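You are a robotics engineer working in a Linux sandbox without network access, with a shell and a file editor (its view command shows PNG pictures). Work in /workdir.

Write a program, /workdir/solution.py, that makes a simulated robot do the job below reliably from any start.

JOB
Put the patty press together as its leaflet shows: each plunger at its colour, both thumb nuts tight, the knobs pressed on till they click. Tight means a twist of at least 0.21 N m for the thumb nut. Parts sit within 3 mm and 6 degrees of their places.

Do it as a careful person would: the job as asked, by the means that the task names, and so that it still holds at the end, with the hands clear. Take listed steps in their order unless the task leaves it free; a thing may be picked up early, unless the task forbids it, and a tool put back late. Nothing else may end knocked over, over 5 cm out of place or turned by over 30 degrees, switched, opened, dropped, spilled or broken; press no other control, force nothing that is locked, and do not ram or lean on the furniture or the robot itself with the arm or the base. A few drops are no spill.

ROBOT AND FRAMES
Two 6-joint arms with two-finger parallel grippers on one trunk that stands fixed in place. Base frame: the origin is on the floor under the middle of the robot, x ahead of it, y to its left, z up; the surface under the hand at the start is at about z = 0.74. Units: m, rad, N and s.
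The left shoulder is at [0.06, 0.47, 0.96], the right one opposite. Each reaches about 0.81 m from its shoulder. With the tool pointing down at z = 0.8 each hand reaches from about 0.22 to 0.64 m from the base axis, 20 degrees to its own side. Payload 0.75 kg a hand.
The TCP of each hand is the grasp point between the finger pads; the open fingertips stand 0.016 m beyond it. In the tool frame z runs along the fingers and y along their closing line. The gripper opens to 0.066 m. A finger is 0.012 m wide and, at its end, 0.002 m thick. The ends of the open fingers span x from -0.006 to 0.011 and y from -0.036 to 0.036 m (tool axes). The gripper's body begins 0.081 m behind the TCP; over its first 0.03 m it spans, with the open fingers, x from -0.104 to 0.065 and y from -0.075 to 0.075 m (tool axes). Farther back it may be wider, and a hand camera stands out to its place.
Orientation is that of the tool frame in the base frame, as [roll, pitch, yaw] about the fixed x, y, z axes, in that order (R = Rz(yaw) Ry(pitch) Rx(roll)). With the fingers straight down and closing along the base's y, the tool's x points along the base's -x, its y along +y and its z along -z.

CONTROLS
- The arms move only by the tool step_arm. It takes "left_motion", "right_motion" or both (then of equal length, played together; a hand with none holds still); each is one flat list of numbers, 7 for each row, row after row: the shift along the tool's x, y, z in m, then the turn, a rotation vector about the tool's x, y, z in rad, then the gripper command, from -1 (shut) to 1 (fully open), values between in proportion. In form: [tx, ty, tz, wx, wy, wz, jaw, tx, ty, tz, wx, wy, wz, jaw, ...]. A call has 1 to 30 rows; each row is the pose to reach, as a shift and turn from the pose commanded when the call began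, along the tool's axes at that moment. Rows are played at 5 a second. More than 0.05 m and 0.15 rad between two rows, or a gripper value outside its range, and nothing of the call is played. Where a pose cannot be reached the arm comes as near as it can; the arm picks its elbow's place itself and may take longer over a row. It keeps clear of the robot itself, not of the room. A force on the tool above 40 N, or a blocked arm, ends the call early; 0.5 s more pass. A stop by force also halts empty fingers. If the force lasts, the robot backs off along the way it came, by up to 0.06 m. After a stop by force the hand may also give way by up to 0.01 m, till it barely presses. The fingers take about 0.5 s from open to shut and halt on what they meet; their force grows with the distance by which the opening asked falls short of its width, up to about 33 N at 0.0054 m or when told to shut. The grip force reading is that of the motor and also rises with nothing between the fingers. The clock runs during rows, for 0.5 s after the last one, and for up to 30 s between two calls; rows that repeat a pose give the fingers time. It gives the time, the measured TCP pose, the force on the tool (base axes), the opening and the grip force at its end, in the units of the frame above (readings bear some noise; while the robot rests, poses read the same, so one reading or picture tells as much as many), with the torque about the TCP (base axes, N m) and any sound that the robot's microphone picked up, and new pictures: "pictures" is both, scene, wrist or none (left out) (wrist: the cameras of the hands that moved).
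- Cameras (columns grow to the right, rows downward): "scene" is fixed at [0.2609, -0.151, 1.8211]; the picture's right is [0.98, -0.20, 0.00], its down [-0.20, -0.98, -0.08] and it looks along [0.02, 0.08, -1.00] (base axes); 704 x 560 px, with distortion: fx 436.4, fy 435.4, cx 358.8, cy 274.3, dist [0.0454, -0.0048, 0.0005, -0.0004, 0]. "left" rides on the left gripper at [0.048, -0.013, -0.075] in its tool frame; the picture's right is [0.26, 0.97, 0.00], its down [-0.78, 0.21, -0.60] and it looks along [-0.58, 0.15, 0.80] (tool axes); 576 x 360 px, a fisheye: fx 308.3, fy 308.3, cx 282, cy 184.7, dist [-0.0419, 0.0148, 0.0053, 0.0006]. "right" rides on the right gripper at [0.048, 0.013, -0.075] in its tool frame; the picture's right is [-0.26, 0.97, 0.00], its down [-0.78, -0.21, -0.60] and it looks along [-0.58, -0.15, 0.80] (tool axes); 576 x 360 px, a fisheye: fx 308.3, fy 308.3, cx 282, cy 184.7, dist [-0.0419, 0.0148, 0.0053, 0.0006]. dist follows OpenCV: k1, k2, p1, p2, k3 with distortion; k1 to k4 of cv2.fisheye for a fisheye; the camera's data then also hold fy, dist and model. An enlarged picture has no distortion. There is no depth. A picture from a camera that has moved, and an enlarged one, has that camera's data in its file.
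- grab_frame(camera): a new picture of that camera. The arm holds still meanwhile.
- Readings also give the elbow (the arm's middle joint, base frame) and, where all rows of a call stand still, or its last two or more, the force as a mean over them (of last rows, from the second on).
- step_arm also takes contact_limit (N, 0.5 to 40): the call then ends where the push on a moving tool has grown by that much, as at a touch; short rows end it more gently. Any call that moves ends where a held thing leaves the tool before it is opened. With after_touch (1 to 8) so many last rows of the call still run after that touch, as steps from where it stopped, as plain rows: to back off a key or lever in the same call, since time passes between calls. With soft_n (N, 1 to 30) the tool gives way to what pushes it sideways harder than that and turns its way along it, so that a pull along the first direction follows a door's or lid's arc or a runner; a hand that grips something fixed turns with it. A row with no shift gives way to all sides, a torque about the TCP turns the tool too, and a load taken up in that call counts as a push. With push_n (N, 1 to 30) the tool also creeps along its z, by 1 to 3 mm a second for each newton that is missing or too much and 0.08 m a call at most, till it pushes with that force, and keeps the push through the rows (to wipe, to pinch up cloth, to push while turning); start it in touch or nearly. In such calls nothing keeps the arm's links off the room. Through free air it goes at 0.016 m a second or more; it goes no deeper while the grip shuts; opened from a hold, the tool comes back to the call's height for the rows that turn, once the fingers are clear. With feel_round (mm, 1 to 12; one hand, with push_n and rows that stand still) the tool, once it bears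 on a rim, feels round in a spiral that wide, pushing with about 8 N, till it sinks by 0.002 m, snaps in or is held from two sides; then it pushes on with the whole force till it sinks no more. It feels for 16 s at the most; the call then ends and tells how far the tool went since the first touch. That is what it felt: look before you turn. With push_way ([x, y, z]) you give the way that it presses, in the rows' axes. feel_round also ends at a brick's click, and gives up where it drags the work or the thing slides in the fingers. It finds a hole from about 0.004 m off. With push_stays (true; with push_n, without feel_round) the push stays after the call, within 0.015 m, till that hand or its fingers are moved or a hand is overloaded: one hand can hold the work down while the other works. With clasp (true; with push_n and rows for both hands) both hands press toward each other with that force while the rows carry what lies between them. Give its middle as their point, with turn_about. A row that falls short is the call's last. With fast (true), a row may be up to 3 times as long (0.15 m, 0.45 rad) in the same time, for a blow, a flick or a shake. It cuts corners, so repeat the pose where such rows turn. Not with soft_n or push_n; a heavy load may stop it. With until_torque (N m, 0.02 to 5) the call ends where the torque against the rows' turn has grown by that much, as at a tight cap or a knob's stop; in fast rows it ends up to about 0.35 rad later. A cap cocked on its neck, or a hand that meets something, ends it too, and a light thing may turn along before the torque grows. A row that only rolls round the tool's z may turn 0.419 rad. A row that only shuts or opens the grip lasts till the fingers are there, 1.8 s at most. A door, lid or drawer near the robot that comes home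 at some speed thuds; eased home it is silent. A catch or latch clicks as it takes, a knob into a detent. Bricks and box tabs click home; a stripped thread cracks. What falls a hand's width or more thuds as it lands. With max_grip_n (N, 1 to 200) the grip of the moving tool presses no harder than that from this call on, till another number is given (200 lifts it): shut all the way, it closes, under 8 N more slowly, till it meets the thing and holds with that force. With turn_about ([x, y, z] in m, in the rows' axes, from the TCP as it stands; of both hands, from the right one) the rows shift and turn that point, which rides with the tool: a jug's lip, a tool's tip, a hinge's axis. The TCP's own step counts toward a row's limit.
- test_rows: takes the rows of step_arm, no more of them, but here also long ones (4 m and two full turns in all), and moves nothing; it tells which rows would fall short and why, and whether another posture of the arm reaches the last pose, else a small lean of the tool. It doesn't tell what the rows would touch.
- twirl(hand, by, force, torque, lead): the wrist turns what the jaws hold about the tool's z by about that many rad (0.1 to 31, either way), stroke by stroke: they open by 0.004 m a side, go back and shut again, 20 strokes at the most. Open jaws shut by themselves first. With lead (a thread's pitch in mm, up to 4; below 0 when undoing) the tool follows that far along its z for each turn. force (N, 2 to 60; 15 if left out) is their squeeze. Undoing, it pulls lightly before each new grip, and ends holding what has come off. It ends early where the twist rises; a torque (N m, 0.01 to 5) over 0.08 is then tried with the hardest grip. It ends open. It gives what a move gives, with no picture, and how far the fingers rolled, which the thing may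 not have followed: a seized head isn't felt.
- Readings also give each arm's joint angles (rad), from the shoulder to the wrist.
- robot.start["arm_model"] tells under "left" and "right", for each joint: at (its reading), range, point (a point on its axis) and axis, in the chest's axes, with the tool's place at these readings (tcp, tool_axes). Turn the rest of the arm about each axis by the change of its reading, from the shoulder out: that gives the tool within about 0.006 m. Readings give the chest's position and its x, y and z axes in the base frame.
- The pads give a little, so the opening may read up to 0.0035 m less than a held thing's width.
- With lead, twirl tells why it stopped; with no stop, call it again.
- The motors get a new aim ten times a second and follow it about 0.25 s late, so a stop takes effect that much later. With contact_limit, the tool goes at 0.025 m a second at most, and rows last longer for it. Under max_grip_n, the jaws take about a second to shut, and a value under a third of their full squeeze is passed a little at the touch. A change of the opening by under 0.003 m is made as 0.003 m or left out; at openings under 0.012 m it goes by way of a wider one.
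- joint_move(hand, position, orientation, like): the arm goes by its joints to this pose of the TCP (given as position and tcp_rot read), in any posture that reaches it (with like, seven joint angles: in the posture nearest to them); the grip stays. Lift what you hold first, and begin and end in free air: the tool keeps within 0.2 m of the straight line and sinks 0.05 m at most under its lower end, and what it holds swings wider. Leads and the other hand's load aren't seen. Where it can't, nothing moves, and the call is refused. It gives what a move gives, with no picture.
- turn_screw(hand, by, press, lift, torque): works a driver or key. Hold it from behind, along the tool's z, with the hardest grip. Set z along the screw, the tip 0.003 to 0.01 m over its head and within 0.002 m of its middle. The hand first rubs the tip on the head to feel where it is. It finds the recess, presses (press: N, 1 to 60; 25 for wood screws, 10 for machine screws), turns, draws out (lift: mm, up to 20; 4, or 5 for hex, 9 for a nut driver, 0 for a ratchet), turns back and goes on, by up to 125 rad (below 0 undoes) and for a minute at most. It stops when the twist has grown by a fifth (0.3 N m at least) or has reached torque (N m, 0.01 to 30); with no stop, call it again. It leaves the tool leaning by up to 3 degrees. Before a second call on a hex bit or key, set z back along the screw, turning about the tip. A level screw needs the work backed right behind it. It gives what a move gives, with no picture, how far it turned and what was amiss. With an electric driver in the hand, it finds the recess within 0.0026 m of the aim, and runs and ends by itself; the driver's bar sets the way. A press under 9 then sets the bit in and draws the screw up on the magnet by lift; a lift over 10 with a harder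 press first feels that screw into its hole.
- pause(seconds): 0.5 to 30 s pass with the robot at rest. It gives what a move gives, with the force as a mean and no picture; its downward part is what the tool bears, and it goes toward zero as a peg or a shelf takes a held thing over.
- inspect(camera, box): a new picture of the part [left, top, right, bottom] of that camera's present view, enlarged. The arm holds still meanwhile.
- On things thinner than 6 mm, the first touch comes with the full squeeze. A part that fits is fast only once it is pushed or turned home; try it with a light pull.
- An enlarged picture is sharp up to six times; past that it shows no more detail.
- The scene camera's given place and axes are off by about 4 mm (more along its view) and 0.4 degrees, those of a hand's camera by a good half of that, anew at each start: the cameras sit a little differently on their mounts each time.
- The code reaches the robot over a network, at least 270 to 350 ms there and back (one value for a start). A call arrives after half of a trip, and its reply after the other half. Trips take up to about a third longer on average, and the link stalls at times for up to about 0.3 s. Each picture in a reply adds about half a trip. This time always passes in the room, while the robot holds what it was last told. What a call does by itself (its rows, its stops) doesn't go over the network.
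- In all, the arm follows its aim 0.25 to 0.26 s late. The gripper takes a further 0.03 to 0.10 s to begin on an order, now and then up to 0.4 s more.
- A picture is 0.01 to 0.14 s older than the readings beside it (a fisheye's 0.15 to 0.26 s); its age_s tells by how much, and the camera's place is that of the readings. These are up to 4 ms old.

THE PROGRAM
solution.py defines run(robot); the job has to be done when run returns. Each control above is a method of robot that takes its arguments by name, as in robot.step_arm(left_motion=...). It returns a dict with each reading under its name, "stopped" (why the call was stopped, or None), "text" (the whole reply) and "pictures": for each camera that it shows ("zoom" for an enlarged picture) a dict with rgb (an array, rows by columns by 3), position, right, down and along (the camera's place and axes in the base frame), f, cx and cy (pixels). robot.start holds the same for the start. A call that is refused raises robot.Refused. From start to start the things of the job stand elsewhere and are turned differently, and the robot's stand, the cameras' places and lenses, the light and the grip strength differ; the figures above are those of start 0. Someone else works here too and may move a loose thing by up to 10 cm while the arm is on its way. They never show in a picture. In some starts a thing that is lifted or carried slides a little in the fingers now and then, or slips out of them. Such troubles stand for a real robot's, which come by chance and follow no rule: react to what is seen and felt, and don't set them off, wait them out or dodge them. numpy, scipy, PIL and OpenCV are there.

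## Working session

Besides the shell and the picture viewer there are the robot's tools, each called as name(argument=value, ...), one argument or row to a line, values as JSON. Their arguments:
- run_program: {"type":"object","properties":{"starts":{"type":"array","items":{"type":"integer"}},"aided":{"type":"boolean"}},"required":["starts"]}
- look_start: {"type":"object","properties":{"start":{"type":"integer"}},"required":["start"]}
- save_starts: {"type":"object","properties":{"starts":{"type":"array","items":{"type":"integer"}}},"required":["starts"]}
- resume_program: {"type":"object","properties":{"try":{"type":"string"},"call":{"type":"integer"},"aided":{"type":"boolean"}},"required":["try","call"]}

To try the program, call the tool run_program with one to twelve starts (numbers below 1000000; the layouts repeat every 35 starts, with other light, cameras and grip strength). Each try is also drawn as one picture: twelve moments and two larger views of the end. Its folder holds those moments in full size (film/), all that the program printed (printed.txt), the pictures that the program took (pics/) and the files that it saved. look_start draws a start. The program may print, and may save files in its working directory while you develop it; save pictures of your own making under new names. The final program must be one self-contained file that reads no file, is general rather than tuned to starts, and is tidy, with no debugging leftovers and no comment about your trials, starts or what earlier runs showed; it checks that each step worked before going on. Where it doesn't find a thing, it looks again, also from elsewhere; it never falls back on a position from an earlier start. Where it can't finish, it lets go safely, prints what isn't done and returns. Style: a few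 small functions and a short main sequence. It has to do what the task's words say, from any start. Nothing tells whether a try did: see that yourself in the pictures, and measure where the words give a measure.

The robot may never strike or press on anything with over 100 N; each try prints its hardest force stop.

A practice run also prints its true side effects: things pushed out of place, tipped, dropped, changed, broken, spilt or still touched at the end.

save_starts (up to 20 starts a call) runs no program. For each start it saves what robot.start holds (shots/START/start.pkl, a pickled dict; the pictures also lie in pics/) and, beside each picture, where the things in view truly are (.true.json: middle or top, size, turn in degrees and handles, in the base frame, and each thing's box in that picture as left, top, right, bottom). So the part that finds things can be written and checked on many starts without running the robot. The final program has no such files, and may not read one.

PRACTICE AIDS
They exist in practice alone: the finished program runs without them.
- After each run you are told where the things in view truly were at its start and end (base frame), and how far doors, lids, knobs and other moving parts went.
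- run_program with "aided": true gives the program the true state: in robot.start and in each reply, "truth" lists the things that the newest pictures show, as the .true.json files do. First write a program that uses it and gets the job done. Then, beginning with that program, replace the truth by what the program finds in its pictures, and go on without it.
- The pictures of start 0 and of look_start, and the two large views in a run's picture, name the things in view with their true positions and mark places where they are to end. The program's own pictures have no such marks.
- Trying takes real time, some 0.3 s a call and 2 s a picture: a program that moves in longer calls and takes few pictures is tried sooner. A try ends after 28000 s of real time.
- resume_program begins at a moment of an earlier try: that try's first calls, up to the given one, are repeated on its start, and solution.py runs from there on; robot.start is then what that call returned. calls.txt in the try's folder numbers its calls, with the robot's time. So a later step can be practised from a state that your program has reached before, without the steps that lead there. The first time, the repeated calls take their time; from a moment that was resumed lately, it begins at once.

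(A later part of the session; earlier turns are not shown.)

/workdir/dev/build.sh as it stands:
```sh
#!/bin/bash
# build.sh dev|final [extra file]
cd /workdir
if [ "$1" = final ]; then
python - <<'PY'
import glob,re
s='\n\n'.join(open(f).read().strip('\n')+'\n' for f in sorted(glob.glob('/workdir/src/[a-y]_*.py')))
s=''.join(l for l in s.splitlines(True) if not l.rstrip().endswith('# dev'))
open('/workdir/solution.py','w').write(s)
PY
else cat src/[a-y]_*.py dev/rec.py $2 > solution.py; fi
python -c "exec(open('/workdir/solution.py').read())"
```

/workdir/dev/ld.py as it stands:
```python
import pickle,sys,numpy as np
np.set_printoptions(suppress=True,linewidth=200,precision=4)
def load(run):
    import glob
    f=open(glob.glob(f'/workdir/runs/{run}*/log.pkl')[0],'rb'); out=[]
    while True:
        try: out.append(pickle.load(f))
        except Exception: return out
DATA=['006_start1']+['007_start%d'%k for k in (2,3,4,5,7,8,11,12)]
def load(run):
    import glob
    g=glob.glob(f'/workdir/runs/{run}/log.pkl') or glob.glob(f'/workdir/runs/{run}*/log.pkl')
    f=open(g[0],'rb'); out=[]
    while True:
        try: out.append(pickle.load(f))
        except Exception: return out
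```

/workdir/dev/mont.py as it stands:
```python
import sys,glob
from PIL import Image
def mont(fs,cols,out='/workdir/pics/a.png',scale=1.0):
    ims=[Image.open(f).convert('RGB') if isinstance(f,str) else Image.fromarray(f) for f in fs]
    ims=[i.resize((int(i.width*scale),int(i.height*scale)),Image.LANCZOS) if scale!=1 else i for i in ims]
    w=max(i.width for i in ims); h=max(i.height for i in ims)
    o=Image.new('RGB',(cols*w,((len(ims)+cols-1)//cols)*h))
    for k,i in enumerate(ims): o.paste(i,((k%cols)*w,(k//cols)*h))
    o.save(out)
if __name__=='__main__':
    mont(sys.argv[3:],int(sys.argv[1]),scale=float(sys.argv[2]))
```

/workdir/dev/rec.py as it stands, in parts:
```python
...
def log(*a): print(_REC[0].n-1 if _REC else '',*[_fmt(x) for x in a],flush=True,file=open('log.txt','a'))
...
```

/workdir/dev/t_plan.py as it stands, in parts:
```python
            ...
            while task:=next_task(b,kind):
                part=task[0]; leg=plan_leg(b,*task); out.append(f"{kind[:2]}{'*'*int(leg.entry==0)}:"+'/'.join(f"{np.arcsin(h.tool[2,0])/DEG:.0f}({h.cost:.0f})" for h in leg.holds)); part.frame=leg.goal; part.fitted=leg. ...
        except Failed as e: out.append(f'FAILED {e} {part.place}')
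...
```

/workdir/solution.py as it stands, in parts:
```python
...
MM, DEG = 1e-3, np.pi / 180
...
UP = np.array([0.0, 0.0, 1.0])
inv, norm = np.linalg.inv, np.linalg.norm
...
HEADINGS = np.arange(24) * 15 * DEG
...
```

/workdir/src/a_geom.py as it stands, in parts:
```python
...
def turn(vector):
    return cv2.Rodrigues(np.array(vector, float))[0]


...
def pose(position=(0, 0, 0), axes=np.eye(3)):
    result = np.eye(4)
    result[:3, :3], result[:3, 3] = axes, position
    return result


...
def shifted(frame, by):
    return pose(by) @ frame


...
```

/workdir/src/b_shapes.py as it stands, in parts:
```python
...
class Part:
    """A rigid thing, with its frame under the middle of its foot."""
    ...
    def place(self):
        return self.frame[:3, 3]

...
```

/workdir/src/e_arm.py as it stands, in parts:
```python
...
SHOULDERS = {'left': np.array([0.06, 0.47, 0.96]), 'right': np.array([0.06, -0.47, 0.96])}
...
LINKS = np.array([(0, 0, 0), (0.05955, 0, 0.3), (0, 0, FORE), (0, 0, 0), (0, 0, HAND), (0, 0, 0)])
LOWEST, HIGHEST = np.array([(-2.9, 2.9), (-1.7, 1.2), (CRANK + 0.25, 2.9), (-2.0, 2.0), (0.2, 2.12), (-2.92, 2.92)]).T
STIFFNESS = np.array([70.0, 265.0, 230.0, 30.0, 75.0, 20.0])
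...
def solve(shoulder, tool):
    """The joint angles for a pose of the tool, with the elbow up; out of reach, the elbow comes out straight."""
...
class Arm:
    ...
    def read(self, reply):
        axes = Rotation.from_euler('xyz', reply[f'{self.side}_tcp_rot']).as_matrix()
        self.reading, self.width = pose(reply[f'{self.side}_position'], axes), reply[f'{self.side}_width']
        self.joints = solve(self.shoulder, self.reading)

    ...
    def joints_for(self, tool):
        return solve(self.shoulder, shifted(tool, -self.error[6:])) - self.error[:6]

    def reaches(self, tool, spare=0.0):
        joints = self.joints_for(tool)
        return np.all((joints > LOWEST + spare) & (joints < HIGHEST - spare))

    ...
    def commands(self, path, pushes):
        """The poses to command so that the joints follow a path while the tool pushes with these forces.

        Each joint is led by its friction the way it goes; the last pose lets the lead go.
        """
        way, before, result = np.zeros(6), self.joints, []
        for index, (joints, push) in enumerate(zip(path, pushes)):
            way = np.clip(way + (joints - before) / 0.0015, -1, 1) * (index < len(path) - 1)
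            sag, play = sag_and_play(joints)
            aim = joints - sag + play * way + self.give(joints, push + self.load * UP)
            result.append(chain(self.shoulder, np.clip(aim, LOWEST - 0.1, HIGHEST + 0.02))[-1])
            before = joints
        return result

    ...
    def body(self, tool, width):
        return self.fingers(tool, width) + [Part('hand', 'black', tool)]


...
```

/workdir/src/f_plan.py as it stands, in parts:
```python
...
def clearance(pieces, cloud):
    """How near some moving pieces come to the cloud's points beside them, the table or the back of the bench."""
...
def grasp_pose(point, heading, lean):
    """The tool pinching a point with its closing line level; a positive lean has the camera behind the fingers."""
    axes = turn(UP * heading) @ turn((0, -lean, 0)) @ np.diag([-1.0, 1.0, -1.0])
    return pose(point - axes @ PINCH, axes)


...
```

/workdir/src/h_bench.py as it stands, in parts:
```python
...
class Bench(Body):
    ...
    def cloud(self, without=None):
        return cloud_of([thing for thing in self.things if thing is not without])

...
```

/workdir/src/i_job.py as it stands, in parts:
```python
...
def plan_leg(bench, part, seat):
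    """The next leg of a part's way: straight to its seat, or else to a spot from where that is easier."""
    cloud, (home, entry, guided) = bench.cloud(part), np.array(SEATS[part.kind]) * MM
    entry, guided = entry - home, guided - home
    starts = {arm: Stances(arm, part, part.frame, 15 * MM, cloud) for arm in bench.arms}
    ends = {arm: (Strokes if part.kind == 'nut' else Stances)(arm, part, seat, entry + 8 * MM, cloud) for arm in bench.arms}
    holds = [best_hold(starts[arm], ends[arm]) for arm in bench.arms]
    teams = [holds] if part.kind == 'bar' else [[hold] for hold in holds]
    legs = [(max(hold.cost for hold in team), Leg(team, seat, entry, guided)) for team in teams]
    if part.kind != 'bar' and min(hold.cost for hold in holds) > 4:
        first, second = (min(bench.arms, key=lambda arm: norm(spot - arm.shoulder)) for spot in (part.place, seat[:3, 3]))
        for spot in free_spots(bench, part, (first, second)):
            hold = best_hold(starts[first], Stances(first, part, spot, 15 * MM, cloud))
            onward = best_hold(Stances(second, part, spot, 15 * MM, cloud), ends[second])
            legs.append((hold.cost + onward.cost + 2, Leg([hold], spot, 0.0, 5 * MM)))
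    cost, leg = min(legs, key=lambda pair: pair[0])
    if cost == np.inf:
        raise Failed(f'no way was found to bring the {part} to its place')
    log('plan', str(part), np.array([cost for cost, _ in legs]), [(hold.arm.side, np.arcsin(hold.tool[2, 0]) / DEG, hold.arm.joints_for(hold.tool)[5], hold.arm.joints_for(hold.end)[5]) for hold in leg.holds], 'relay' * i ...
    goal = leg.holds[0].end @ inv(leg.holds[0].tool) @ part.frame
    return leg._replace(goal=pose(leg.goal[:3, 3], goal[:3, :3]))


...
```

```bash
cd /workdir; sed -i "s/np.arcsin(hold.tool\[2, 0\])/-np.arcsin(hold.tool[2, 0])/" src/i_job.py; sed -i "s/np.arcsin(h.tool/-np.arcsin(h.tool/" dev/t_plan.py; cd dev; python - <<'E'
exec(open('lib.py').read())
import pickle
M=pickle.load(open('maps2.pkl','rb'))
for run,xy in (('007_start4',(.7015,.1215)),('007_start11',(.6495,.03))):
    st,ts,bare=M[run]
    class R: start=st
    b=Bench(R); ts=[Part(*t) for t in ts]; b.base,b.parts=ts[0],[t for t in ts[1:] if t.kind!='disc']
    print([(str(p),p.place[:2].round(3)) for p in b.parts if norm(p.place[:2]-xy)<.17])
    p=min(b.parts,key=lambda p:norm(p.place[:2]-xy)); cl=b.cloud(p)
    for arm in b.arms:
      for lean in (42,49,56,63,70,-49,-56,-63):
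        for h in HEADINGS:
            t=grasp_pose(p.place+UP*.029,h,lean*DEG); j=arm.joints_for(t)
            if j[2]>LOWEST[2]: print(arm.side,lean,round(h/DEG),j.round(2),arm.reaches(t,.02),arm.reaches(shifted(t,.015*UP),.02),[round(clearance([x],cl)*1e3,1) for x in arm.body(t,.066)]) if j[1]<1.3 else 0
E
```

```text
[('ring', array([0.702, 0.122])), ('ring', array([0.621, 0.234])), ('spacer', array([0.604, 0.16 ]))]
left 42 315 [-0.43  1.28  0.49 -0.37  0.7   0.56] False False [40.0, np.float64(22.1), np.float64(0.2)]
left 42 330 [-0.49  1.22  0.62 -0.04  0.57  0.06] False False [40.0, np.float64(13.2), np.float64(-6.1)]
left 42 345 [-0.55  1.26  0.54  0.32  0.65 -0.48] False False [np.float64(27.7), np.float64(25.1), np.float64(-5.7)]
left 49 315 [-0.42  1.19  0.74 -0.64  0.47  0.83] False True [np.float64(35.2), np.float64(11.9), np.float64(-2.5)]
left 49 330 [-0.49  1.15  0.83 -0.08  0.31  0.1 ] True True [np.float64(29.5), np.float64(11.7), np.float64(-14.8)]
left 49 345 [-0.56  1.18  0.77  0.58  0.42 -0.74] True True [np.float64(19.4), np.float64(21.4), np.float64(-13.4)]
left 56 0 [-0.64  1.26  0.67  1.05  0.61 -1.35] False False [np.float64(1.8), np.float64(28.1), np.float64(-10.1)]
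left 56 315 [-0.41  1.16  0.88 -1.11  0.34  1.31] True True [np.float64(23.0), np.float64(1.3), np.float64(-12.2)]
left 56 330 [-0.49  1.12  0.96 -0.34  0.08  0.36] False False [np.float64(18.3), np.float64(9.4), np.float64(-15.0)]
left 56 345 [-0.57  1.15  0.91  1.11  0.28 -1.26] True True [np.float64(10.7), np.float64(19.5), np.float64(-14.4)]
left 63 0 [-0.65  1.25  0.77  1.39  0.58 -1.69] False False [np.float64(-3.5), np.float64(24.9), np.float64(-11.6)]
left 63 300 [-0.33  1.29  0.69 -1.32  0.65  1.64] False False [np.float64(29.1), np.float64(-13.0), np.float64(-10.9)]
left 63 315 [-0.4   1.16  0.96 -1.72  0.34  1.9 ] True True [np.float64(12.7), np.float64(-4.3), np.float64(-11.7)]
left 63 330 [-0.49  1.13  1.04 -2.9   0.13  2.92] False False [np.float64(6.7), np.float64(8.8), np.float64(-14.5)]
left 63 345 [-0.58  1.15  0.99  1.83  0.29 -1.99] True True [np.float64(1.6), np.float64(18.5), np.float64(-15.0)]
left 70 0 [-0.66  1.28  0.81  1.69  0.62 -1.97] False False [np.float64(-4.0), np.float64(27.3), np.float64(-13.3)]
left 70 315 [-0.4   1.19  1.   -2.14  0.44  2.32] False False [np.float64(12.9), np.float64(-5.5), np.float64(-12.2)]
left 70 330 [-0.49  1.15  1.09 -3.04  0.32  3.05] False False [np.float64(3.5), np.float64(8.8), np.float64(-17.1)]
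left 70 345 [-0.58  1.17  1.03  2.28  0.4  -2.43] False False [np.float64(-4.7), np.float64(17.5), np.float64(-17.4)]
left -49 135 [-0.42  1.19  0.77 -0.66  0.45 -2.28] False True [np.float64(6.4), np.float64(29.8), np.float64(-20.2)]
left -49 150 [-0.49  1.14  0.86 -0.09  0.29 -3.03] False False [np.float64(9.5), np.float64(23.8), np.float64(-9.8)]
left -49 165 [-0.56  1.17  0.8   0.6   0.41  2.38] True True [np.float64(19.3), np.float64(14.5), np.float64(-10.7)]
left -56 120 [-0.34  1.3   0.61 -1.04  0.68 -1.78] False False [np.float64(-9.7), np.float64(31.7), np.float64(-21.9)]
left -56 135 [-0.41  1.16  0.89 -1.15  0.34 -1.8 ] True True [np.float64(-4.3), np.float64(17.8), np.float64(-20.3)]
left -56 150 [-0.49  1.12  0.98 -0.41  0.07 -2.71] False False [np.float64(8.9), np.float64(12.4), np.float64(-14.1)]
left -56 165 [-0.57  1.15  0.92  1.15  0.28  1.83] True True [np.float64(19.3), np.float64(6.3), np.float64(-15.1)]
left -56 180 [-0.64  1.26  0.69  1.07  0.6   1.76] False False [np.float64(25.5), np.float64(-3.2), np.float64(-14.8)]
left -63 120 [-0.33  1.29  0.7  -1.34  0.65 -1.48] False False [np.float64(-13.0), np.float64(24.8), np.float64(-23.2)]
left -63 135 [-0.4   1.17  0.97 -1.75  0.35 -1.2 ] True True [np.float64(-5.6), np.float64(11.8), np.float64(-23.2)]
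left -63 150 [-0.49  1.13  1.05 -2.92  0.14 -0.2 ] False False [np.float64(8.1), np.float64(2.5), np.float64(-23.2)]
left -63 165 [-0.58  1.15  1.    1.87  0.29  1.11] True True [np.float64(15.6), np.float64(-3.1), np.float64(-23.2)]
left -63 180 [-0.65  1.26  0.78  1.4   0.58  1.43] False False [np.float64(23.8), np.float64(-4.0), np.float64(-23.2)]
[('ring', array([0.65, 0.03])), ('spacer', array([ 0.64 , -0.074]))]
left 42 315 [-0.61  1.29  0.48 -0.2   0.65  0.29] False False [40.0, 40.0, np.float64(23.5)]
left 42 330 [-0.67  1.28  0.5   0.16  0.64 -0.24] False False [40.0, 40.0, np.float64(22.6)]
left 49 300 [-0.54  1.29  0.54 -0.67  0.63  0.92] False False [40.0, 40.0, np.float64(15.0)]
left 49 315 [-0.6   1.19  0.75 -0.38  0.38  0.47] False True [40.0, np.float64(37.4), np.float64(14.2)]
left 49 330 [-0.67  1.19  0.75  0.32  0.37 -0.4 ] False True [40.0, 40.0, np.float64(14.2)]
left 49 345 [-0.74  1.27  0.58  0.66  0.6  -0.9 ] False False [40.0, np.float64(31.5), np.float64(18.3)]
left 56 300 [-0.52  1.24  0.72 -1.03  0.5   1.29] False False [40.0, 40.0, np.float64(6.1)]
left 56 315 [-0.6   1.16  0.89 -0.9   0.2   1.  ] False False [40.0, np.float64(32.5), np.float64(4.9)]
left 56 330 [-0.68  1.16  0.9   0.83  0.17 -0.91] False False [40.0, np.float64(38.0), np.float64(3.8)]
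left 56 345 [-0.75  1.23  0.74  1.04  0.47 -1.28] False False [40.0, np.float64(34.0), np.float64(10.2)]
left 63 300 [-0.51  1.23  0.81 -1.45  0.48  1.7 ] False False [40.0, 40.0, np.float64(0.0)]
left 63 315 [-0.59  1.16  0.98 -2.02  0.19  2.12] False False [40.0, np.float64(29.5), np.float64(-16.3)]
left 63 330 [-0.68  1.15  0.98  2.14  0.17 -2.22] False False [40.0, np.float64(26.8), np.float64(-5.4)]
left 63 345 [-0.76  1.22  0.84  1.49  0.44 -1.73] False False [40.0, np.float64(31.9), np.float64(5.0)]
left 70 300 [-0.5   1.25  0.86 -1.82  0.53  2.06] False False [40.0, 40.0, np.float64(-4.5)]
left 70 315 [-0.59  1.18  1.02 -2.54  0.33  2.64] False False [40.0, np.float64(25.4), np.float64(-19.5)]
left 70 330 [-0.68  1.17  1.03  2.64  0.32 -2.72] False False [40.0, np.float64(15.1), np.float64(-11.6)]
left 70 345 [-0.77  1.24  0.89  1.87  0.5  -2.1 ] False False [40.0, np.float64(18.4), np.float64(-3.8)]
left -49 120 [-0.53  1.28  0.58 -0.69  0.62 -2.19] False False [40.0, 40.0, np.float64(-1.5)]
left -49 135 [-0.6   1.18  0.77 -0.4   0.36 -2.65] False True [np.float64(36.2), 40.0, np.float64(-10.1)]
left -49 150 [-0.67  1.18  0.78  0.34  0.35  2.73] True True [40.0, 40.0, np.float64(-7.2)]
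left -49 165 [-0.74  1.26  0.61  0.68  0.58  2.22] False False [np.float64(32.3), 40.0, np.float64(-6.1)]
left -56 120 [-0.52  1.24  0.74 -1.06  0.5  -1.83] False False [40.0, 40.0, np.float64(-11.7)]
left -56 135 [-0.6   1.16  0.91 -0.96  0.19 -2.08] False False [np.float64(32.0), 40.0, np.float64(-10.8)]
left -56 150 [-0.68  1.15  0.91  0.89  0.16  2.17] False False [np.float64(32.3), 40.0, np.float64(-9.5)]
left -56 165 [-0.75  1.22  0.76  1.07  0.46  1.83] False False [np.float64(34.1), 40.0, np.float64(-12.5)]
left -63 120 [-0.51  1.23  0.82 -1.48  0.48 -1.41] False False [40.0, 40.0, np.float64(-23.2)]
left -63 135 [-0.59  1.16  0.99 -2.08  0.2  -0.97] False False [np.float64(27.6), 40.0, np.float64(-23.2)]
left -63 150 [-0.68  1.16  0.99  2.2   0.17  0.86] False False [np.float64(20.9), 40.0, np.float64(-23.2)]
left -63 165 [-0.76  1.22  0.85  1.52  0.44  1.39] False False [np.float64(25.2), 40.0, np.float64(-23.2)]
```

```bash
cd /workdir; sed -i 's/(-1.7, 1.2)/(-1.7, 1.22)/' src/e_arm.py; sed -i 's/np.clip(aim, LOWEST - 0.1, HIGHEST + 0.02)/np.clip(aim, LOWEST - 0.1, HIGHEST)/' src/e_arm.py; python - <<'E'
import pickle
s=pickle.load(open('/workdir/shots/0/start.pkl','rb'))
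for j in (s['arm_model']['left'] if isinstance(s['arm_model']['left'],list) else s['arm_model']['left'].get('joints',[])): print(j['range'])
E
dev/build.sh dev
```

```text
(no output)
```

run_program(
  starts=[0,1,2,3,5,12],
  aided=true,
)

```text
start 0: the program ran to its end; ended at 812 s after 356 calls; force stops 0; side effects: none; picture: runs/013_start0/film.png
truly, at the start (base frame, m): ejector disc middle [0.317, 0.313, 0.747], turned 155.0 degrees; mould ring middle [0.311, 0.184, 0.761], turned -77.0 degrees; red plunger middle [0.441, -0.222, 0.792], turned -107.0 degrees; ejector disc middle [0.407, 0.289, 0.747], turned 10.0 degrees; mould ring middle [0.561, 0.201, 0.761], turned 62.0 degrees; yellow plunger middle [0.316, -0.254, 0.792], turned -123.0 degrees; ejector disc middle [0.681, 0.157, 0.747], turned 39.0 degrees; mould ring middle [0.412, 0.183, 0.761], turned 85.0 degrees; green plunger middle [0.655, -0.134, 0.792], turned -105.0 degrees; bridge bar middle [0.358, -0.029, 0.746], turned -94.0 degrees; spacer tube middle [0.625, 0.029, 0.767], turned -174.0 degrees; spacer tube middle [0.566, -0.005, 0.767], turned 176.0 degrees; red plunger knob middle [0.303, -0.328, 0.753], turned -73.0 degrees; yellow plunger knob middle [0.429, -0.333, 0.753], turned -121.0 degrees; green plunger knob middle [0.507, -0.304, 0.753], turned -120.0 degrees; thumb nut middle [0.291, 0.08, 0.747], turned -25.0 degrees
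truly, at the end (base frame, m): ejector disc middle [0.47, -0.025, 0.761], turned 81.0 degrees; mould ring middle [0.47, -0.025, 0.775], turned -76.0 degrees; red plunger middle [0.441, -0.222, 0.792], turned -107.0 degrees; ejector disc middle [0.47, 0.042, 0.761], turned 0.0 degrees; mould ring middle [0.469, 0.042, 0.775], turned 48.0 degrees; yellow plunger middle [0.316, -0.254, 0.792], turned -123.0 degrees; ejector disc middle [0.47, -0.091, 0.761], turned 11.0 degrees; mould ring middle [0.455, -0.081, 0.784], turned 51.0 degrees; green plunger middle [0.613, -0.132, 0.755], turned -108.0 degrees; bridge bar middle [0.358, -0.029, 0.746], turned -94.0 degrees; spacer tube middle [0.625, 0.029, 0.767], turned -174.0 degrees; spacer tube middle [0.566, -0.005, 0.767], turned 176.0 degrees; red plunger knob middle [0.303, -0.328, 0.753], turned -73.0 degrees; yellow plunger knob middle [0.429, -0.333, 0.753], turned -121.0 degrees; green plunger knob middle [0.507, -0.304, 0.753], turned -120.0 degrees; thumb nut middle [0.291, 0.08, 0.747], turned -25.0 degrees
Looking again: the green plunger does not go on.
Looking again: a plunger is missing.
Looking again: a plunger is missing.
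Looking again: a plunger is missing.
Looking again: a plunger is missing.
Looking again: a plunger is missing.
Looking again: a plunger is missing.
Looking again: a plunger is missing.
Looking again: a plunger is missing.
Not done: not every plunger could be fitted.

start 1: the program ran to its end; ended at 900 s after 332 calls; force stops 0; side effects: press nut0 is still touched; picture: runs/013_start1/film.png
truly, at the start (base frame, m): ejector disc middle [0.51, 0.19, 0.747], turned 45.0 degrees; mould ring middle [0.293, -0.1, 0.761], turned -3.0 degrees; red plunger middle [0.471, -0.226, 0.792], turned 58.0 degrees; ejector disc middle [0.698, 0.318, 0.747], turned -28.0 degrees; mould ring middle [0.406, 0.196, 0.761], turned -97.0 degrees; yellow plunger middle [0.38, -0.197, 0.792], turned -93.0 degrees; ejector disc middle [0.51, 0.311, 0.747], turned 173.0 degrees; mould ring middle [0.605, 0.171, 0.761], turned 163.0 degrees; green plunger middle [0.609, -0.202, 0.792], turned 98.0 degrees; bridge bar middle [0.378, 0.006, 0.746], turned -92.0 degrees; spacer tube middle [0.574, -0.086, 0.767], turned 65.0 degrees; spacer tube middle [0.623, 0.036, 0.767], turned -101.0 degrees; red plunger knob middle [0.375, -0.301, 0.753], turned 5.0 degrees; yellow plunger knob middle [0.486, -0.32, 0.753], turned -101.0 degrees; green plunger knob middle [0.663, -0.338, 0.753], turned 175.0 degrees; thumb nut middle [0.308, 0.122, 0.747], turned -72.0 degrees
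truly, at the end (base frame, m): ejector disc middle [0.47, 0.042, 0.761], turned 28.0 degrees; mould ring middle [0.471, -0.09, 0.775], turned -21.0 degrees; red plunger middle [0.47, 0.042, 0.821], turned 74.0 degrees; ejector disc middle [0.47, -0.09, 0.761], turned -77.0 degrees; mould ring middle [0.47, 0.042, 0.775], turned -110.0 degrees; yellow plunger middle [0.47, -0.024, 0.821], turned -77.0 degrees; ejector disc middle [0.47, -0.024, 0.761], turned 143.0 degrees; mould ring middle [0.471, -0.024, 0.775], turned 148.0 degrees; green plunger middle [0.47, -0.09, 0.821], turned 113.0 degrees; bridge bar middle [0.47, -0.025, 0.815], turned -90.0 degrees; spacer tube middle [0.47, -0.143, 0.781], turned 96.0 degrees; spacer tube middle [0.47, 0.093, 0.781], turned -131.0 degrees; red plunger knob middle [0.375, -0.301, 0.753], turned 5.0 degrees; yellow plunger knob middle [0.486, -0.32, 0.753], turned -101.0 degrees; green plunger knob middle [0.663, -0.338, 0.753], turned 175.0 degrees; thumb nut middle [0.47, 0.093, 0.836], turned -56.0 degrees
Not done: experiment.

start 2: the program ran to its end; ended at 457 s after 197 calls; force stops 0; side effects: none; picture: runs/013_start2/film.png
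truly, at the start (base frame, m): ejector disc middle [0.358, 0.265, 0.747], turned 160.0 degrees; mould ring middle [0.516, 0.114, 0.761], turned 179.0 degrees; red plunger middle [0.506, -0.273, 0.792], turned 80.0 degrees; ejector disc middle [0.5, 0.246, 0.747], turned -122.0 degrees; mould ring middle [0.373, 0.152, 0.761], turned 83.0 degrees; yellow plunger middle [0.417, -0.278, 0.792], turned -86.0 degrees; ejector disc middle [0.616, 0.15, 0.747], turned 164.0 degrees; mould ring middle [0.632, 0.02, 0.761], turned -157.0 degrees; green plunger middle [0.632, -0.233, 0.792], turned 4.0 degrees; bridge bar middle [0.431, -0.053, 0.746], turned -90.0 degrees; spacer tube middle [0.376, 0.027, 0.767], turned 85.0 degrees; spacer tube middle [0.627, -0.132, 0.767], turned -159.0 degrees; red plunger knob middle [0.348, -0.379, 0.753], turned 32.0 degrees; yellow plunger knob middle [0.431, -0.364, 0.753], turned 18.0 degrees; green plunger knob middle [0.571, -0.37, 0.753], turned 167.0 degrees; thumb nut middle [0.364, -0.053, 0.747], turned 51.0 degrees
truly, at the end (base frame, m): ejector disc middle [0.52, -0.075, 0.761], turned 52.0 degrees; mould ring middle [0.516, 0.114, 0.761], turned 179.0 degrees; red plunger middle [0.506, -0.273, 0.792], turned 80.0 degrees; ejector disc middle [0.52, -0.142, 0.761], turned 178.0 degrees; mould ring middle [0.373, 0.152, 0.761], turned 83.0 degrees; yellow plunger middle [0.417, -0.278, 0.792], turned -86.0 degrees; ejector disc middle [0.52, -0.009, 0.761], turned 164.0 degrees; mould ring middle [0.523, -0.087, 0.783], turned -125.0 degrees; green plunger middle [0.632, -0.233, 0.792], turned 4.0 degrees; bridge bar middle [0.431, -0.053, 0.746], turned -90.0 degrees; spacer tube middle [0.376, 0.027, 0.767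], turned 85.0 degrees; spacer tube middle [0.627, -0.132, 0.767], turned -159.0 degrees; red plunger knob middle [0.348, -0.379, 0.753], turned 32.0 degrees; yellow plunger knob middle [0.431, -0.364, 0.753], turned 18.0 degrees; green plunger knob middle [0.571, -0.37, 0.753], turned 167.0 degrees; thumb nut middle [0.364, -0.053, 0.747], turned 51.0 degrees
Looking again: the ring is not in the hand.
Looking again: a ring is missing.
Looking again: a ring is missing.
Looking again: a ring is missing.
Looking again: a ring is missing.
Looking again: a ring is missing.
Looking again: a ring is missing.
Looking again: a ring is missing.
Looking again: a ring is missing.
Not done: not every ring could be fitted.

start 3: the program ran to its end; ended at 1006 s after 380 calls; force stops 0; side effects: press nut1 is still touched; picture: runs/013_start3/film.png
truly, at the start (base frame, m): ejector disc middle [0.301, 0.147, 0.747], turned -124.0 degrees; mould ring middle [0.614, 0.144, 0.761], turned 99.0 degrees; red plunger middle [0.451, -0.081, 0.792], turned -132.0 degrees; ejector disc middle [0.359, 0.458, 0.747], turned 124.0 degrees; mould ring middle [0.373, 0.366, 0.761], turned -56.0 degrees; yellow plunger middle [0.364, -0.166, 0.792], turned 99.0 degrees; ejector disc middle [0.675, 0.318, 0.747], turned -165.0 degrees; mould ring middle [0.581, 0.237, 0.761], turned -63.0 degrees; green plunger middle [0.529, -0.075, 0.792], turned 164.0 degrees; bridge bar middle [0.371, 0.065, 0.746], turned -90.0 degrees; spacer tube middle [0.665, -0.105, 0.767], turned -166.0 degrees; spacer tube middle [0.58, 0.31, 0.767], turned -89.0 degrees; red plunger knob middle [0.291, -0.208, 0.753], turned -43.0 degrees; yellow plunger knob middle [0.43,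 -0.16, 0.753], turned -115.0 degrees; green plunger knob middle [0.619, -0.173, 0.753], turned 42.0 degrees; thumb nut middle [0.303, 0.239, 0.747], turned -1.0 degrees
truly, at the end (base frame, m): mould ring middle [0.47, 0.059, 0.775], turned 85.0 degrees; red plunger middle [0.469, 0.192, 0.821], turned -101.0 degrees; mould ring middle [0.47, 0.192, 0.775], turned -70.0 degrees; yellow plunger middle [0.469, 0.125, 0.821], turned 126.0 degrees; ejector disc middle [0.47, 0.059, 0.761], turned 166.0 degrees; mould ring middle [0.471, 0.125, 0.775], turned -76.0 degrees; green plunger middle [0.469, 0.06, 0.821], turned 178.0 degrees; bridge bar middle [0.469, 0.126, 0.815], turned -90.0 degrees; spacer tube middle [0.47, 0.007, 0.781], turned -121.0 degrees; spacer tube middle [0.47, 0.243, 0.781], turned -104.0 degrees; red plunger knob middle [0.291, -0.208, 0.753], turned -43.0 degrees; yellow plunger knob middle [0.43, -0.16, 0.753], turned -115.0 degrees; green plunger knob middle [0.619, -0.173, 0.753], turned 42.0 degrees; thumb nut middle [0.303, 0.239, 0.747], turned -1.0 degrees; thumb nut middle [0.47, 0.007, 0.836], turned -79.0 degrees; patty press base middle [0.47, 0.125, 0.788], turned -90.0 degrees
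Not done: experiment.

start 5: the program ran to its end; ended at 1136 s after 432 calls; force stops 0; side effects: none; picture: runs/013_start5/film.png
truly, at the start (base frame, m): ejector disc middle [0.384, 0.275, 0.747], turned -118.0 degrees; mould ring middle [0.504, 0.118, 0.761], turned -145.0 degrees; red plunger middle [0.41, -0.263, 0.792], turned 78.0 degrees; ejector disc middle [0.485, 0.227, 0.747], turned 85.0 degrees; mould ring middle [0.618, -0.034, 0.761], turned -12.0 degrees; yellow plunger middle [0.314, -0.286, 0.792], turned -178.0 degrees; ejector disc middle [0.408, 0.161, 0.747], turned -126.0 degrees; mould ring middle [0.318, 0.124, 0.761], turned 50.0 degrees; green plunger middle [0.547, -0.276, 0.792], turned -113.0 degrees; bridge bar middle [0.365, -0.075, 0.746], turned -90.0 degrees; spacer tube middle [0.321, 0.223, 0.767], turned -165.0 degrees; spacer tube middle [0.652, 0.108, 0.767], turned 41.0 degrees; red plunger knob middle [0.343, -0.381, 0.753], turned -38.0 degrees; yellow plunger knob middle [0.418, -0.334, 0.753], turned 126.0 degrees; green plunger knob middle [0.628, -0.275, 0.753], turned 140.0 degrees; thumb nut middle [0.294, -0.033, 0.747], turned -91.0 degrees
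truly, at the end (base frame, m): mould ring middle [0.47, -0.01, 0.775], turned -160.0 degrees; red plunger middle [0.47, -0.009, 0.821], turned 108.0 degrees; mould ring middle [0.471, -0.075, 0.775], turned -27.0 degrees; yellow plunger middle [0.471, -0.074, 0.821], turned -179.0 degrees; mould ring middle [0.471, -0.141, 0.775], turned 19.0 degrees; green plunger middle [0.471, -0.141, 0.821], turned -98.0 degrees; bridge bar middle [0.365, -0.075, 0.746], turned -90.0 degrees; spacer tube middle [0.469, -0.193, 0.781], turned 156.0 degrees; spacer tube middle [0.471, 0.043, 0.781], turned 10.0 degrees; yellow plunger knob middle [0.418, -0.334, 0.753], turned 126.0 degrees; green plunger knob middle [0.628, -0.275, 0.753], turned 140.0 degrees; thumb nut middle [0.294, -0.033, 0.747], turned -91.0 degrees; thumb nut middle [0.297, -0.141, 0.747], turned -140.0 degrees; patty press base middle [0.47, -0.075, 0.788], turned -90.0 degrees; patty press leaflet middle [0.791, -0.157, 0.873], turned -86.0 degrees; tasting board middle [0.447, 0.655, 0.753], turned -90.0 degrees
Looking again: the fingers met something beside the ring.
Looking again: the spacer is not where it was.
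Looking again: the spacer is not where it was.
Looking again: the spacer is not where it was.
Looking again: the spacer is not where it was.
Looking again: the spacer is not where it was.
Looking again: the spacer is not where it was.
Not done: not every spacer could be fitted.

start 12: the program ran to its end; ended at 937 s after 354 calls; force stops 0; side effects: press nut1 is still touched; picture: runs/013_start12/film.png
truly, at the start (base frame, m): ejector disc middle [0.305, 0.346, 0.747], turned -120.0 degrees; mould ring middle [0.391, 0.484, 0.761], turned -175.0 degrees; red plunger middle [0.472, -0.081, 0.792], turned 24.0 degrees; ejector disc middle [0.492, 0.407, 0.747], turned -10.0 degrees; mould ring middle [0.601, 0.467, 0.761], turned -133.0 degrees; yellow plunger middle [0.346, -0.058, 0.792], turned 131.0 degrees; ejector disc middle [0.29, 0.249, 0.747], turned 113.0 degrees; mould ring middle [0.616, 0.361, 0.761], turned 119.0 degrees; green plunger middle [0.607, 0.024, 0.792], turned 70.0 degrees; bridge bar middle [0.375, 0.138, 0.746], turned -85.0 degrees; spacer tube middle [0.568, 0.147, 0.767], turned 114.0 degrees; spacer tube middle [0.544, 0.348, 0.767], turned -4.0 degrees; red plunger knob middle [0.482, -0.182, 0.753], turned 69.0 degrees; yellow plunger knob middle [0.394, -0.171, 0.753], turned 6.0 degrees; green plunger knob middle [0.547, -0.11, 0.753], turned 105.0 degrees; thumb nut middle [0.298, 0.145, 0.747], turned -17.0 degrees
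truly, at the end (base frame, m): mould ring middle [0.471, 0.191, 0.775], turned 153.0 degrees; red plunger middle [0.47, 0.191, 0.821], turned 23.0 degrees; mould ring middle [0.471, 0.125, 0.775], turned -178.0 degrees; yellow plunger middle [0.47, 0.125, 0.821], turned 150.0 degrees; mould ring middle [0.47, 0.06, 0.775], turned 118.0 degrees; green plunger middle [0.47, 0.06, 0.821], turned 70.0 degrees; bridge bar middle [0.47, 0.125, 0.815], turned -90.0 degrees; spacer tube middle [0.469, 0.008, 0.781], turned 108.0 degrees; spacer tube middle [0.47, 0.243, 0.781], turned -19.0 degrees; red plunger knob middle [0.482, -0.182, 0.753], turned 69.0 degrees; yellow plunger knob middle [0.394, -0.171, 0.753], turned 6.0 degrees; green plunger knob middle [0.547, -0.11, 0.753], turned 105.0 degrees; thumb nut middle [0.298, 0.145, 0.747], turned -17.0 degrees; thumb nut middle [0.471, 0.008, 0.844], turned -1.0 degrees; patty press base middle [0.47, 0.125, 0.788], turned -90.0 degrees; patty press leaflet middle [0.768, 0.027, 0.873], turned -88.0 degrees
Looking again: the fingers met something beside the green plunger.
Looking again: the fingers met something beside the red plunger.
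Not done: experiment.
```

```bash
cd /workdir
for s in 0 2; do echo == $s; grep -v "route\|mount" runs/013_start$s/log.txt | cut -c1-190 > /tmp/l$s; done; grep -n "plan\|placed\|MISSED" /tmp/l0 | head -24; echo; grep -n "plan\|placed\|MISSED" /tmp/l2 | head -14
```

```text
== 0
== 2
8:17 plan disc [3.46 inf] [[left 42.00 1.16 1.17]] 
35:48 placed disc 2.54 0.86
36:48 plan disc [1.15 inf] [[left 14.00 -1.78 -0.11]] 
54:67 placed disc -0.21 0.98
55:67 plan disc [0.06 inf] [[left -0.00 -2.55 -2.62]] 
79:91 placed disc 0.13 1.00
80:91 plan ring [2.71 inf] [[left 28.00 -1.61 -0.22]] 
140:156 placed ring 9.16 0.04
141:156 plan ring [0.93 3.68] [[left 14.00 0.36 0.20]] 
163:179 placed ring -0.78 0.54
164:179 plan ring [0.09 inf] [[left 7.00 0.62 0.55]] 
183:197 placed ring 0.75 0.40
184:197 plan green plunger [inf 1.70] [[right 28.00 -0.07 -0.67]] 
251:274 MISSED the green plunger does not go on
253:285 MISSED a plunger is missing
255:294 MISSED a plunger is missing
257:304 MISSED a plunger is missing
259:313 MISSED a plunger is missing
261:323 MISSED a plunger is missing
263:332 MISSED a plunger is missing
265:342 MISSED a plunger is missing
267:349 MISSED a plunger is missing

8:17 plan disc [inf inf 2.09 2.01 2.97 inf inf] [[left -0.00 -1.37 -1.26]] relay
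25:35 placed disc 0.80 0.98
26:35 plan disc [4.26 inf 2.59 inf inf inf inf] [[left 14.00 0.09 0.19]] relay
43:50 placed disc 0.92 0.97
44:50 plan disc [3.40 inf] [[left -21.00 -2.12 -2.48]] 
71:76 placed disc 0.70 1.00
72:76 plan disc [5.79 0.29] [[right 7.00 -1.38 -0.41]] 
92:98 placed disc 0.21 0.98
93:98 plan disc [inf 0.01] [[right -0.00 1.94 1.88]] 
112:113 placed disc 1.69 1.00
113:113 plan ring [7.41 inf 9.88 10.70 8.29 15.48 inf] [[left 49.00 1.04 -1.04]] 
125:126 MISSED the ring is not in the hand
127:139 MISSED a ring is missing
129:148 MISSED a ring is missing
```

```bash
cd /workdir; ls -ld --time-style=full-iso runs/013*; sed -n 80,140p /tmp/l0 | cut -c1-150; sed -n 113,126p /tmp/l2
```

```text
drwxr-xr-x 4 agent agent 4096 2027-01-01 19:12:41.096715381 +0000 runs/013_start0
drwxr-xr-x 4 agent agent 4096 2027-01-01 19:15:01.388721298 +0000 runs/013_start1
drwxr-xr-x 4 agent agent 4096 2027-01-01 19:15:36.624722784 +0000 runs/013_start12
drwxr-xr-x 4 agent agent 4096 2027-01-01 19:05:57.172698344 +0000 runs/013_start2
drwxr-xr-x 4 agent agent 4096 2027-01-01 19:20:14.880734520 +0000 runs/013_start3
drwxr-xr-x 4 agent agent 4096 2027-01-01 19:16:21.452724675 +0000 runs/013_start5
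91 plan ring [2.71 inf] [[left 28.00 -1.61 -0.22]] 
93 locate left 0.74 414 [-1.11 0.87 -2.10 0.29 0.27 -0.21] [0.25 0.19 0.33 0.11 0.13 0.12]
93 refit ring 0.69 [-0.03 -0.00 0.00 0.00 0.00 0.00]
94 locate left 0.69 388 [-0.13 -1.24 0.31 -0.10 0.04 0.01] [0.21 0.13 0.24 0.09 0.11 0.11]
94 refit ring 0.61 [-0.01 0.01 0.00 0.00 0.00 0.00]
95 align 0 [[-0.14 -0.77 -0.86 -2.13 1.39 -1.75]] [-0.14]
96 lower [[-0.59 0.33 16.12]]
97 lower [[0.66 -1.50 5.60]]
98 lower [[-1.37 0.82 -1.72]]
99 closed [54.30] [[-0.75 0.69 -1.43]]
101 grip ring 0.26 [213] [1.77 -0.63 1.36 -0.35 -0.59 0.00]
101 locate left 0.92 302 [-0.63 2.16 -3.21 -0.11 -0.11 0.22] [0.27 0.26 0.23 0.13 0.17 0.08]
102 grip ring 0.35 [212] [-0.43 -0.11 -0.12 0.00 0.47 0.00]
102 locate left 0.92 311 [0.06 0.32 2.45 -0.13 -0.09 0.06] [0.22 0.20 0.19 0.11 0.13 0.06]
107 align 4 [[-0.69 0.70 0.66 7.36 5.60 -0.74]] [3.44]
108 lower [[1.66 -2.45 18.28]]
109 grip ring 0.27 [212] [0.84 0.01 0.04 -0.05 -0.50 0.00]
109 locate left 0.86 294 [0.99 -2.03 2.15 -0.31 -0.22 0.03] [0.24 0.20 0.20 0.09 0.12 0.06]
110 grip ring 0.46 [212] [-0.44 -0.97 -0.58 -0.87 0.69 -0.00]
110 locate left 0.92 317 [-1.20 1.72 -2.29 0.33 0.16 0.01] [0.18 0.17 0.17 0.09 0.10 0.06]
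115 align 4 [[-1.93 1.75 -9.96 11.05 8.58 -1.56]] [-0.16]
116 lower [[0.73 1.15 21.65]]
117 lower [[-1.43 0.96 2.01]]
118 lower [[1.49 -1.83 12.44]]
119 grip ring 0.39 [218] [0.48 0.03 0.93 -1.11 -2.25 -0.00]
119 locate left 0.93 323 [0.81 -1.11 4.84 -0.30 -0.22 0.01] [0.18 0.17 0.18 0.09 0.10 0.06]
120 grip ring 0.51 [218] [-0.61 -0.46 -0.50 -0.54 0.42 -0.00]
120 locate left 0.93 324 [-0.51 0.80 -4.85 0.24 0.17 -0.03] [0.15 0.16 0.19 0.09 0.09 0.06]
121 align 0 [[0.03 0.39 0.99 4.25 1.22 4.33]] [2.01]
122 lower [[1.26 -1.97 20.30]]
123 grip ring 0.38 [218] [0.78 0.69 0.66 0.64 -0.61 0.00]
123 locate left 0.93 330 [0.06 -0.24 2.31 -0.06 -0.05 0.01] [0.18 0.17 0.20 0.09 0.09 0.06]
124 grip ring 0.32 [219] [-0.11 -0.01 -0.16 -0.14 0.08 -0.00]
124 locate left 0.93 326 [-0.26 0.31 7.08 -0.14 -0.09 0.07] [0.21 0.19 0.21 0.09 0.10 0.06]
125 align 0 [[-0.05 0.34 -0.07 3.16 5.68 1.92]] [3.13]
126 lower [[2.02 -2.78 23.73]]
127 grip ring 0.32 [222] [0.21 -0.37 0.04 -0.56 -0.88 -0.01]
127 locate left 0.92 325 [-0.87 -0.25 -8.89 0.26 0.36 -0.04] [0.20 0.18 0.20 0.09 0.10 0.06]
128 grip ring 0.32 [222] [0.03 0.15 0.09 -0.03 -0.01 -0.00]
128 locate left 0.90 328 [0.71 0.51 -0.62 0.13 -0.08 -0.06] [0.22 0.21 0.23 0.09 0.10 0.06]
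133 align 4 [[0.02 -0.61 -0.86 -1.14 -2.80 -0.81]] [0.57]
134 lower [[-1.88 3.79 15.26]]
135 lower [[1.53 -1.80 14.79]]
136 grip ring 0.32 [222] [0.25 -0.44 -0.07 -0.44 0.30 -0.00]
136 locate left 0.93 322 [0.59 -0.70 5.94 -0.25 -0.19 0.05] [0.19 0.18 0.22 0.10 0.10 0.06]
137 grip ring 0.35 [222] [-0.12 0.13 -0.35 0.25 -0.20 0.00]
137 locate left 0.92 315 [-0.90 1.15 -6.46 0.29 0.21 -0.02] [0.18 0.18 0.22 0.10 0.10 0.06]
142 align 4 [[-0.12 0.45 -4.82 3.19 1.96 -0.07]] [0.93]
143 lower [[0.33 -0.13 19.94]]
144 lower [[-0.35 -0.55 15.00]]
145 lower [[-0.04 -0.47 15.91]]
146 grip ring 0.36 [235] [0.98 -1.51 0.71 -4.60 -3.16 -0.02]
146 locate left 0.93 333 [1.00 -1.05 7.86 -0.31 -0.25 0.03] [0.18 0.18 0.21 0.09 0.10 0.06]
147 grip ring 0.47 [237] [0.21 -0.39 0.17 -0.02 -0.23 -0.00]
147 locate left 0.83 375 [-1.99 1.75 -12.66 0.50 0.76 0.03] [0.17 0.22 0.41 0.11 0.12 0.07]
152 align 4 [[-0.01 -2.42 3.23 -10.66 -2.91 -0.73]] [-0.67]
153 lower [[0.53 0.52 8.99]]
154 lower [[1.72 -0.69 9.16]]
156 locate left 0.60 531 [0.63 -0.33 3.23 -0.03 -0.27 -0.09] [0.25 0.29 0.27 0.10 0.10 0.07]
156 refit ring 0.04 [-0.10 -1.85 0.18 0.06 -0.00 0.00]
156 placed ring 9.16 0.04
113 plan ring [7.41 inf 9.88 10.70 8.29 15.48 inf] [[left 49.00 1.04 -1.04]] 
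117 locate left 0.66 302 [-1.44 2.45 -3.31 0.50 0.13 0.15] [0.43 0.33 0.30 0.10 0.16 0.12]
117 refit ring 0.51 [0.03 0.02 0.00 0.00 0.00 0.00]
118 locate left 0.58 318 [-0.90 0.87 0.46 0.11 -0.17 -0.03] [0.27 0.33 0.25 0.09 0.16 0.10]
118 refit ring 0.60 [0.06 0.05 0.00 0.00 0.00 0.00]
119 align 0 [[-0.38 0.50 -1.26 -1.36 2.73 -0.07]] [-0.19]
120 lower [[-0.13 -0.78 18.91]]
121 lower [[0.30 -0.00 9.72]]
122 lower [[0.19 -0.60 2.16]]
123 lower [[-0.81 0.50 -3.74]]
124 closed [54.40] [[-0.70 -0.02 -2.70]]
126 grip ring 0.19 [167] [-4.29 -2.94 -0.73 -0.97 5.63 -0.05]
126 MISSED the ring is not in the hand
139 survey 16 [0.51 -0.07 0.74]
```

```bash
cd /workdir/dev; cat > jr.py <<'E'
exec(open('lib.py').read())
import sys
def trace(run,side,lo,hi):
    L=load(run); cmd=None
    for n,name,kw,r in L:
        if name=='joint_move' and kw['hand']==side: cmd=pose(kw['position'],Rotation.from_euler('xyz',kw['orientation']).as_matrix())
        if name=='step_arm' and f'{side}_motion' in kw:
            rows=np.reshape(kw[f'{side}_motion'],(-1,7)); C=[cmd@pose(x[:3],turn(x[3:6])) for x in rows]; cmd=C[-1]
            rd=pose(r[f'{side}_position'],Rotation.from_euler('xyz',r[f'{side}_tcp_rot']).as_matrix())
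            if lo<=n<=hi:
                qc=solve(SHOULDERS[side],cmd); q=solve(SHOULDERS[side],rd)
                print(n,len(rows),'t%.1f'%r['time'],'qc',qc[1:3].round(3),qc[3:5].round(2),'q-qc',((q-qc)*1e3).round().astype(int),'z',round(rd[2,3]*1e3-740,1),'zc',round(cmd[2,3]*1e3-740,1),'F',r[f'{side}_wrist_force'],r['stopped'] or '', [l[:150] for l in r['text'].splitlines() if 'short' in l or 'reach' in l])
            if r['stopped']: cmd=rd
if __name__=='__main__': trace(sys.argv[1],sys.argv[2],int(sys.argv[3]),int(sys.argv[4]))
E
python jr.py 013_start0 left 95 128
```

```text
95 5 t261.6 qc [0.424 1.975] [0.78 0.49] q-qc [ 0 15 10  1  4 -1] z 63.4 zc 72.7 F [-0.7, 1.3, 0.4]  []
96 9 t264.2 qc [0.449 1.977] [0.81 0.47] q-qc [ 0 17  9 -4  1 -1] z 52.6 zc 62.8 F [-0.5, 0.4, -1.3]  []
97 9 t266.9 qc [0.477 1.978] [0.85 0.45] q-qc [ 0 19  7  9 -6 -8] z 42.0 zc 51.8 F [1.7, -2.2, 0.9]  []
98 8 t269.4 qc [0.495 1.977] [0.87 0.44] q-qc [ 0 17 10 -8  1  1] z 34.6 zc 45.0 F [-2.5, 1.8, 0.1]  []
99 3 t271.1 qc [0.495 1.977] [0.87 0.44] q-qc [ 1 16 11  0 -3 -3] z 34.9 zc 45.0 F [0.1, 1.0, 1.0]  []
100 6 t273.1 qc [0.442 1.98 ] [0.8  0.47] q-qc [ -1  26   8  14  -4 -17] z 51.6 zc 64.5 F [1.3, -2.4, -2.5]  []
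101 28 t279.8 qc [1.097 0.533] [0.08 0.95] q-qc [ 1 22 16 -3  7  3] z 94.6 zc 117.2 F [-7.2, 11.7, -0.7]  []
102 6 t282.1 qc [1.142 0.477] [0.07 0.98] q-qc [ 1 29 19  1 -5  2] z 78.9 zc 106.2 F [1.9, -2.9, -1.5]  []
103 5 t284.2 qc [1.148 0.486] [0.08 0.96] q-qc [ 3 35 25 -2 -8  3] z 66.0 zc 99.4 F [-0.6, 0.7, -3.1]  []
104 5 t286.1 qc [1.145 0.484] [0.08 0.96] q-qc [ 2 29 19  3 -8 -2] z 76.6 zc 103.3 F [3.4, -5.2, -0.9]  []
105 5 t288.0 qc [1.148 0.486] [0.08 0.96] q-qc [  0  48 -21  -3  21   3] z 72.6 zc 99.8 F [5.5, -7.6, -1.6]  []
106 5 t289.9 qc [1.149 0.487] [0.08 0.96] q-qc [  0  36  27  -2 -11   2] z 64.2 zc 99.0 F [0.7, -2.0, -4.0]  []
107 5 t291.8 qc [1.144 0.483] [0.08 0.96] q-qc [  0  29  36   1 -15  -3] z 70.9 zc 104.3 F [10.1, -15.0, -3.7]  []
108 8 t294.3 qc [1.152 0.488] [0.08 0.94] q-qc [ 0 26 25 -2 -9  0] z 70.9 zc 98.1 F [8.6, -11.7, -2.6]  []
109 6 t296.3 qc [1.129 0.48 ] [0.08 0.96] q-qc [-1 38 15  0  2  3] z 83.5 zc 116.4 F [-3.3, 4.2, -2.4]  []
110 5 t298.4 qc [1.133 0.486] [0.07 0.98] q-qc [-2 38 32  1 -7  2] z 69.6 zc 108.2 F [2.6, -5.6, -3.1]  []
111 5 t300.8 qc [1.148 0.446] [0.09 0.99] q-qc [  1  32 -19  -2  25   2] z 94.9 zc 112.5 F [0.4, -2.0, 1.2]  []
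112 8 t303.3 qc [1.154 0.449] [0.09 1.  ] q-qc [ 1 21  7 -2 11  3] z 88.4 zc 107.0 F [-6.7, 9.3, 0.0]  []
113 6 t305.4 qc [1.159 0.453] [0.09 1.  ] q-qc [ 1 27  7 -1 11 -5] z 78.5 zc 101.4 F [-7.1, 10.3, -0.6]  []
114 5 t307.3 qc [1.161 0.454] [0.09 1.  ] q-qc [  1  31  27   4 -10  -2] z 67.9 zc 99.3 F [10.6, -15.2, -1.9]  []
115 5 t309.3 qc [1.156 0.451] [0.09 1.  ] q-qc [ 1 23  5  0 10  0] z 85.5 zc 104.6 F [-9.8, 13.3, -0.6]  []
116 8 t311.8 qc [1.157 0.45 ] [0.09 1.01] q-qc [ 1 37  6  5  3 -1] z 74.8 zc 103.0 F [6.5, -9.5, -1.6]  []
117 9 t314.6 qc [1.174 0.464] [0.09 0.98] q-qc [  0  33  29  -3 -16   2] z 55.2 zc 88.4 F [5.2, -8.3, -3.7]  []
118 6 t316.6 qc [1.192 0.47 ] [0.09 0.96] q-qc [ 1 12  1 -2 15  0] z 65.7 zc 76.3 F [-7.4, 11.2, 3.2]  []
119 6 t318.7 qc [1.165 0.444] [0.09 1.  ] q-qc [-1 28 33  1 -7  2] z 69.7 zc 101.4 F [9.8, -13.5, -3.3]  []
120 5 t320.8 qc [1.155 0.468] [0.06 1.03] q-qc [-1 23 33  2 -7 -2] z 67.8 zc 95.4 F [-1.8, 2.6, -1.6]  []
121 5 t322.9 qc [1.141 0.491] [0.08 1.02] q-qc [  1  26  30  -4 -11   4] z 68.4 zc 97.1 F [9.4, -12.8, -3.0]  []
122 8 t325.5 qc [1.18  0.433] [0.08 1.03] q-qc [ 0 14 20 -2  2 -1] z 73.3 zc 91.1 F [-8.6, 12.4, 0.4]  []
123 6 t327.6 qc [1.12  0.482] [0.08 1.03] q-qc [ 0 39 22  1 -8  3] z 79.3 zc 114.0 F [5.4, -8.7, -3.3]  []
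124 5 t329.8 qc [1.142 0.449] [0.06 1.05] q-qc [-2 37 15  0 -3 -1] z 79.2 zc 110.2 F [8.9, -13.3, -3.6]  []
125 6 t332.1 qc [1.149 0.47 ] [0.06 1.02] q-qc [ -1  26  38   2 -12  -1] z 67.5 zc 98.9 F [6.2, -9.4, -2.7]  []
126 8 t334.6 qc [1.156 0.476] [0.06 1.01] q-qc [-1 33  9  2 -1 -2] z 66.9 zc 92.9 F [8.9, -12.2, -0.2]  []
127 6 t336.6 qc [1.142 0.45 ] [0.06 1.03] q-qc [  0  18  44   0 -16   5] z 82.6 zc 110.7 F [8.8, -13.4, -2.0]  []
128 5 t338.9 qc [1.116 0.489] [0.05 1.05] q-qc [ 1 18  5 -2 13  2] z 95.7 zc 111.3 F [-10.4, 13.8, -0.6]  []
```

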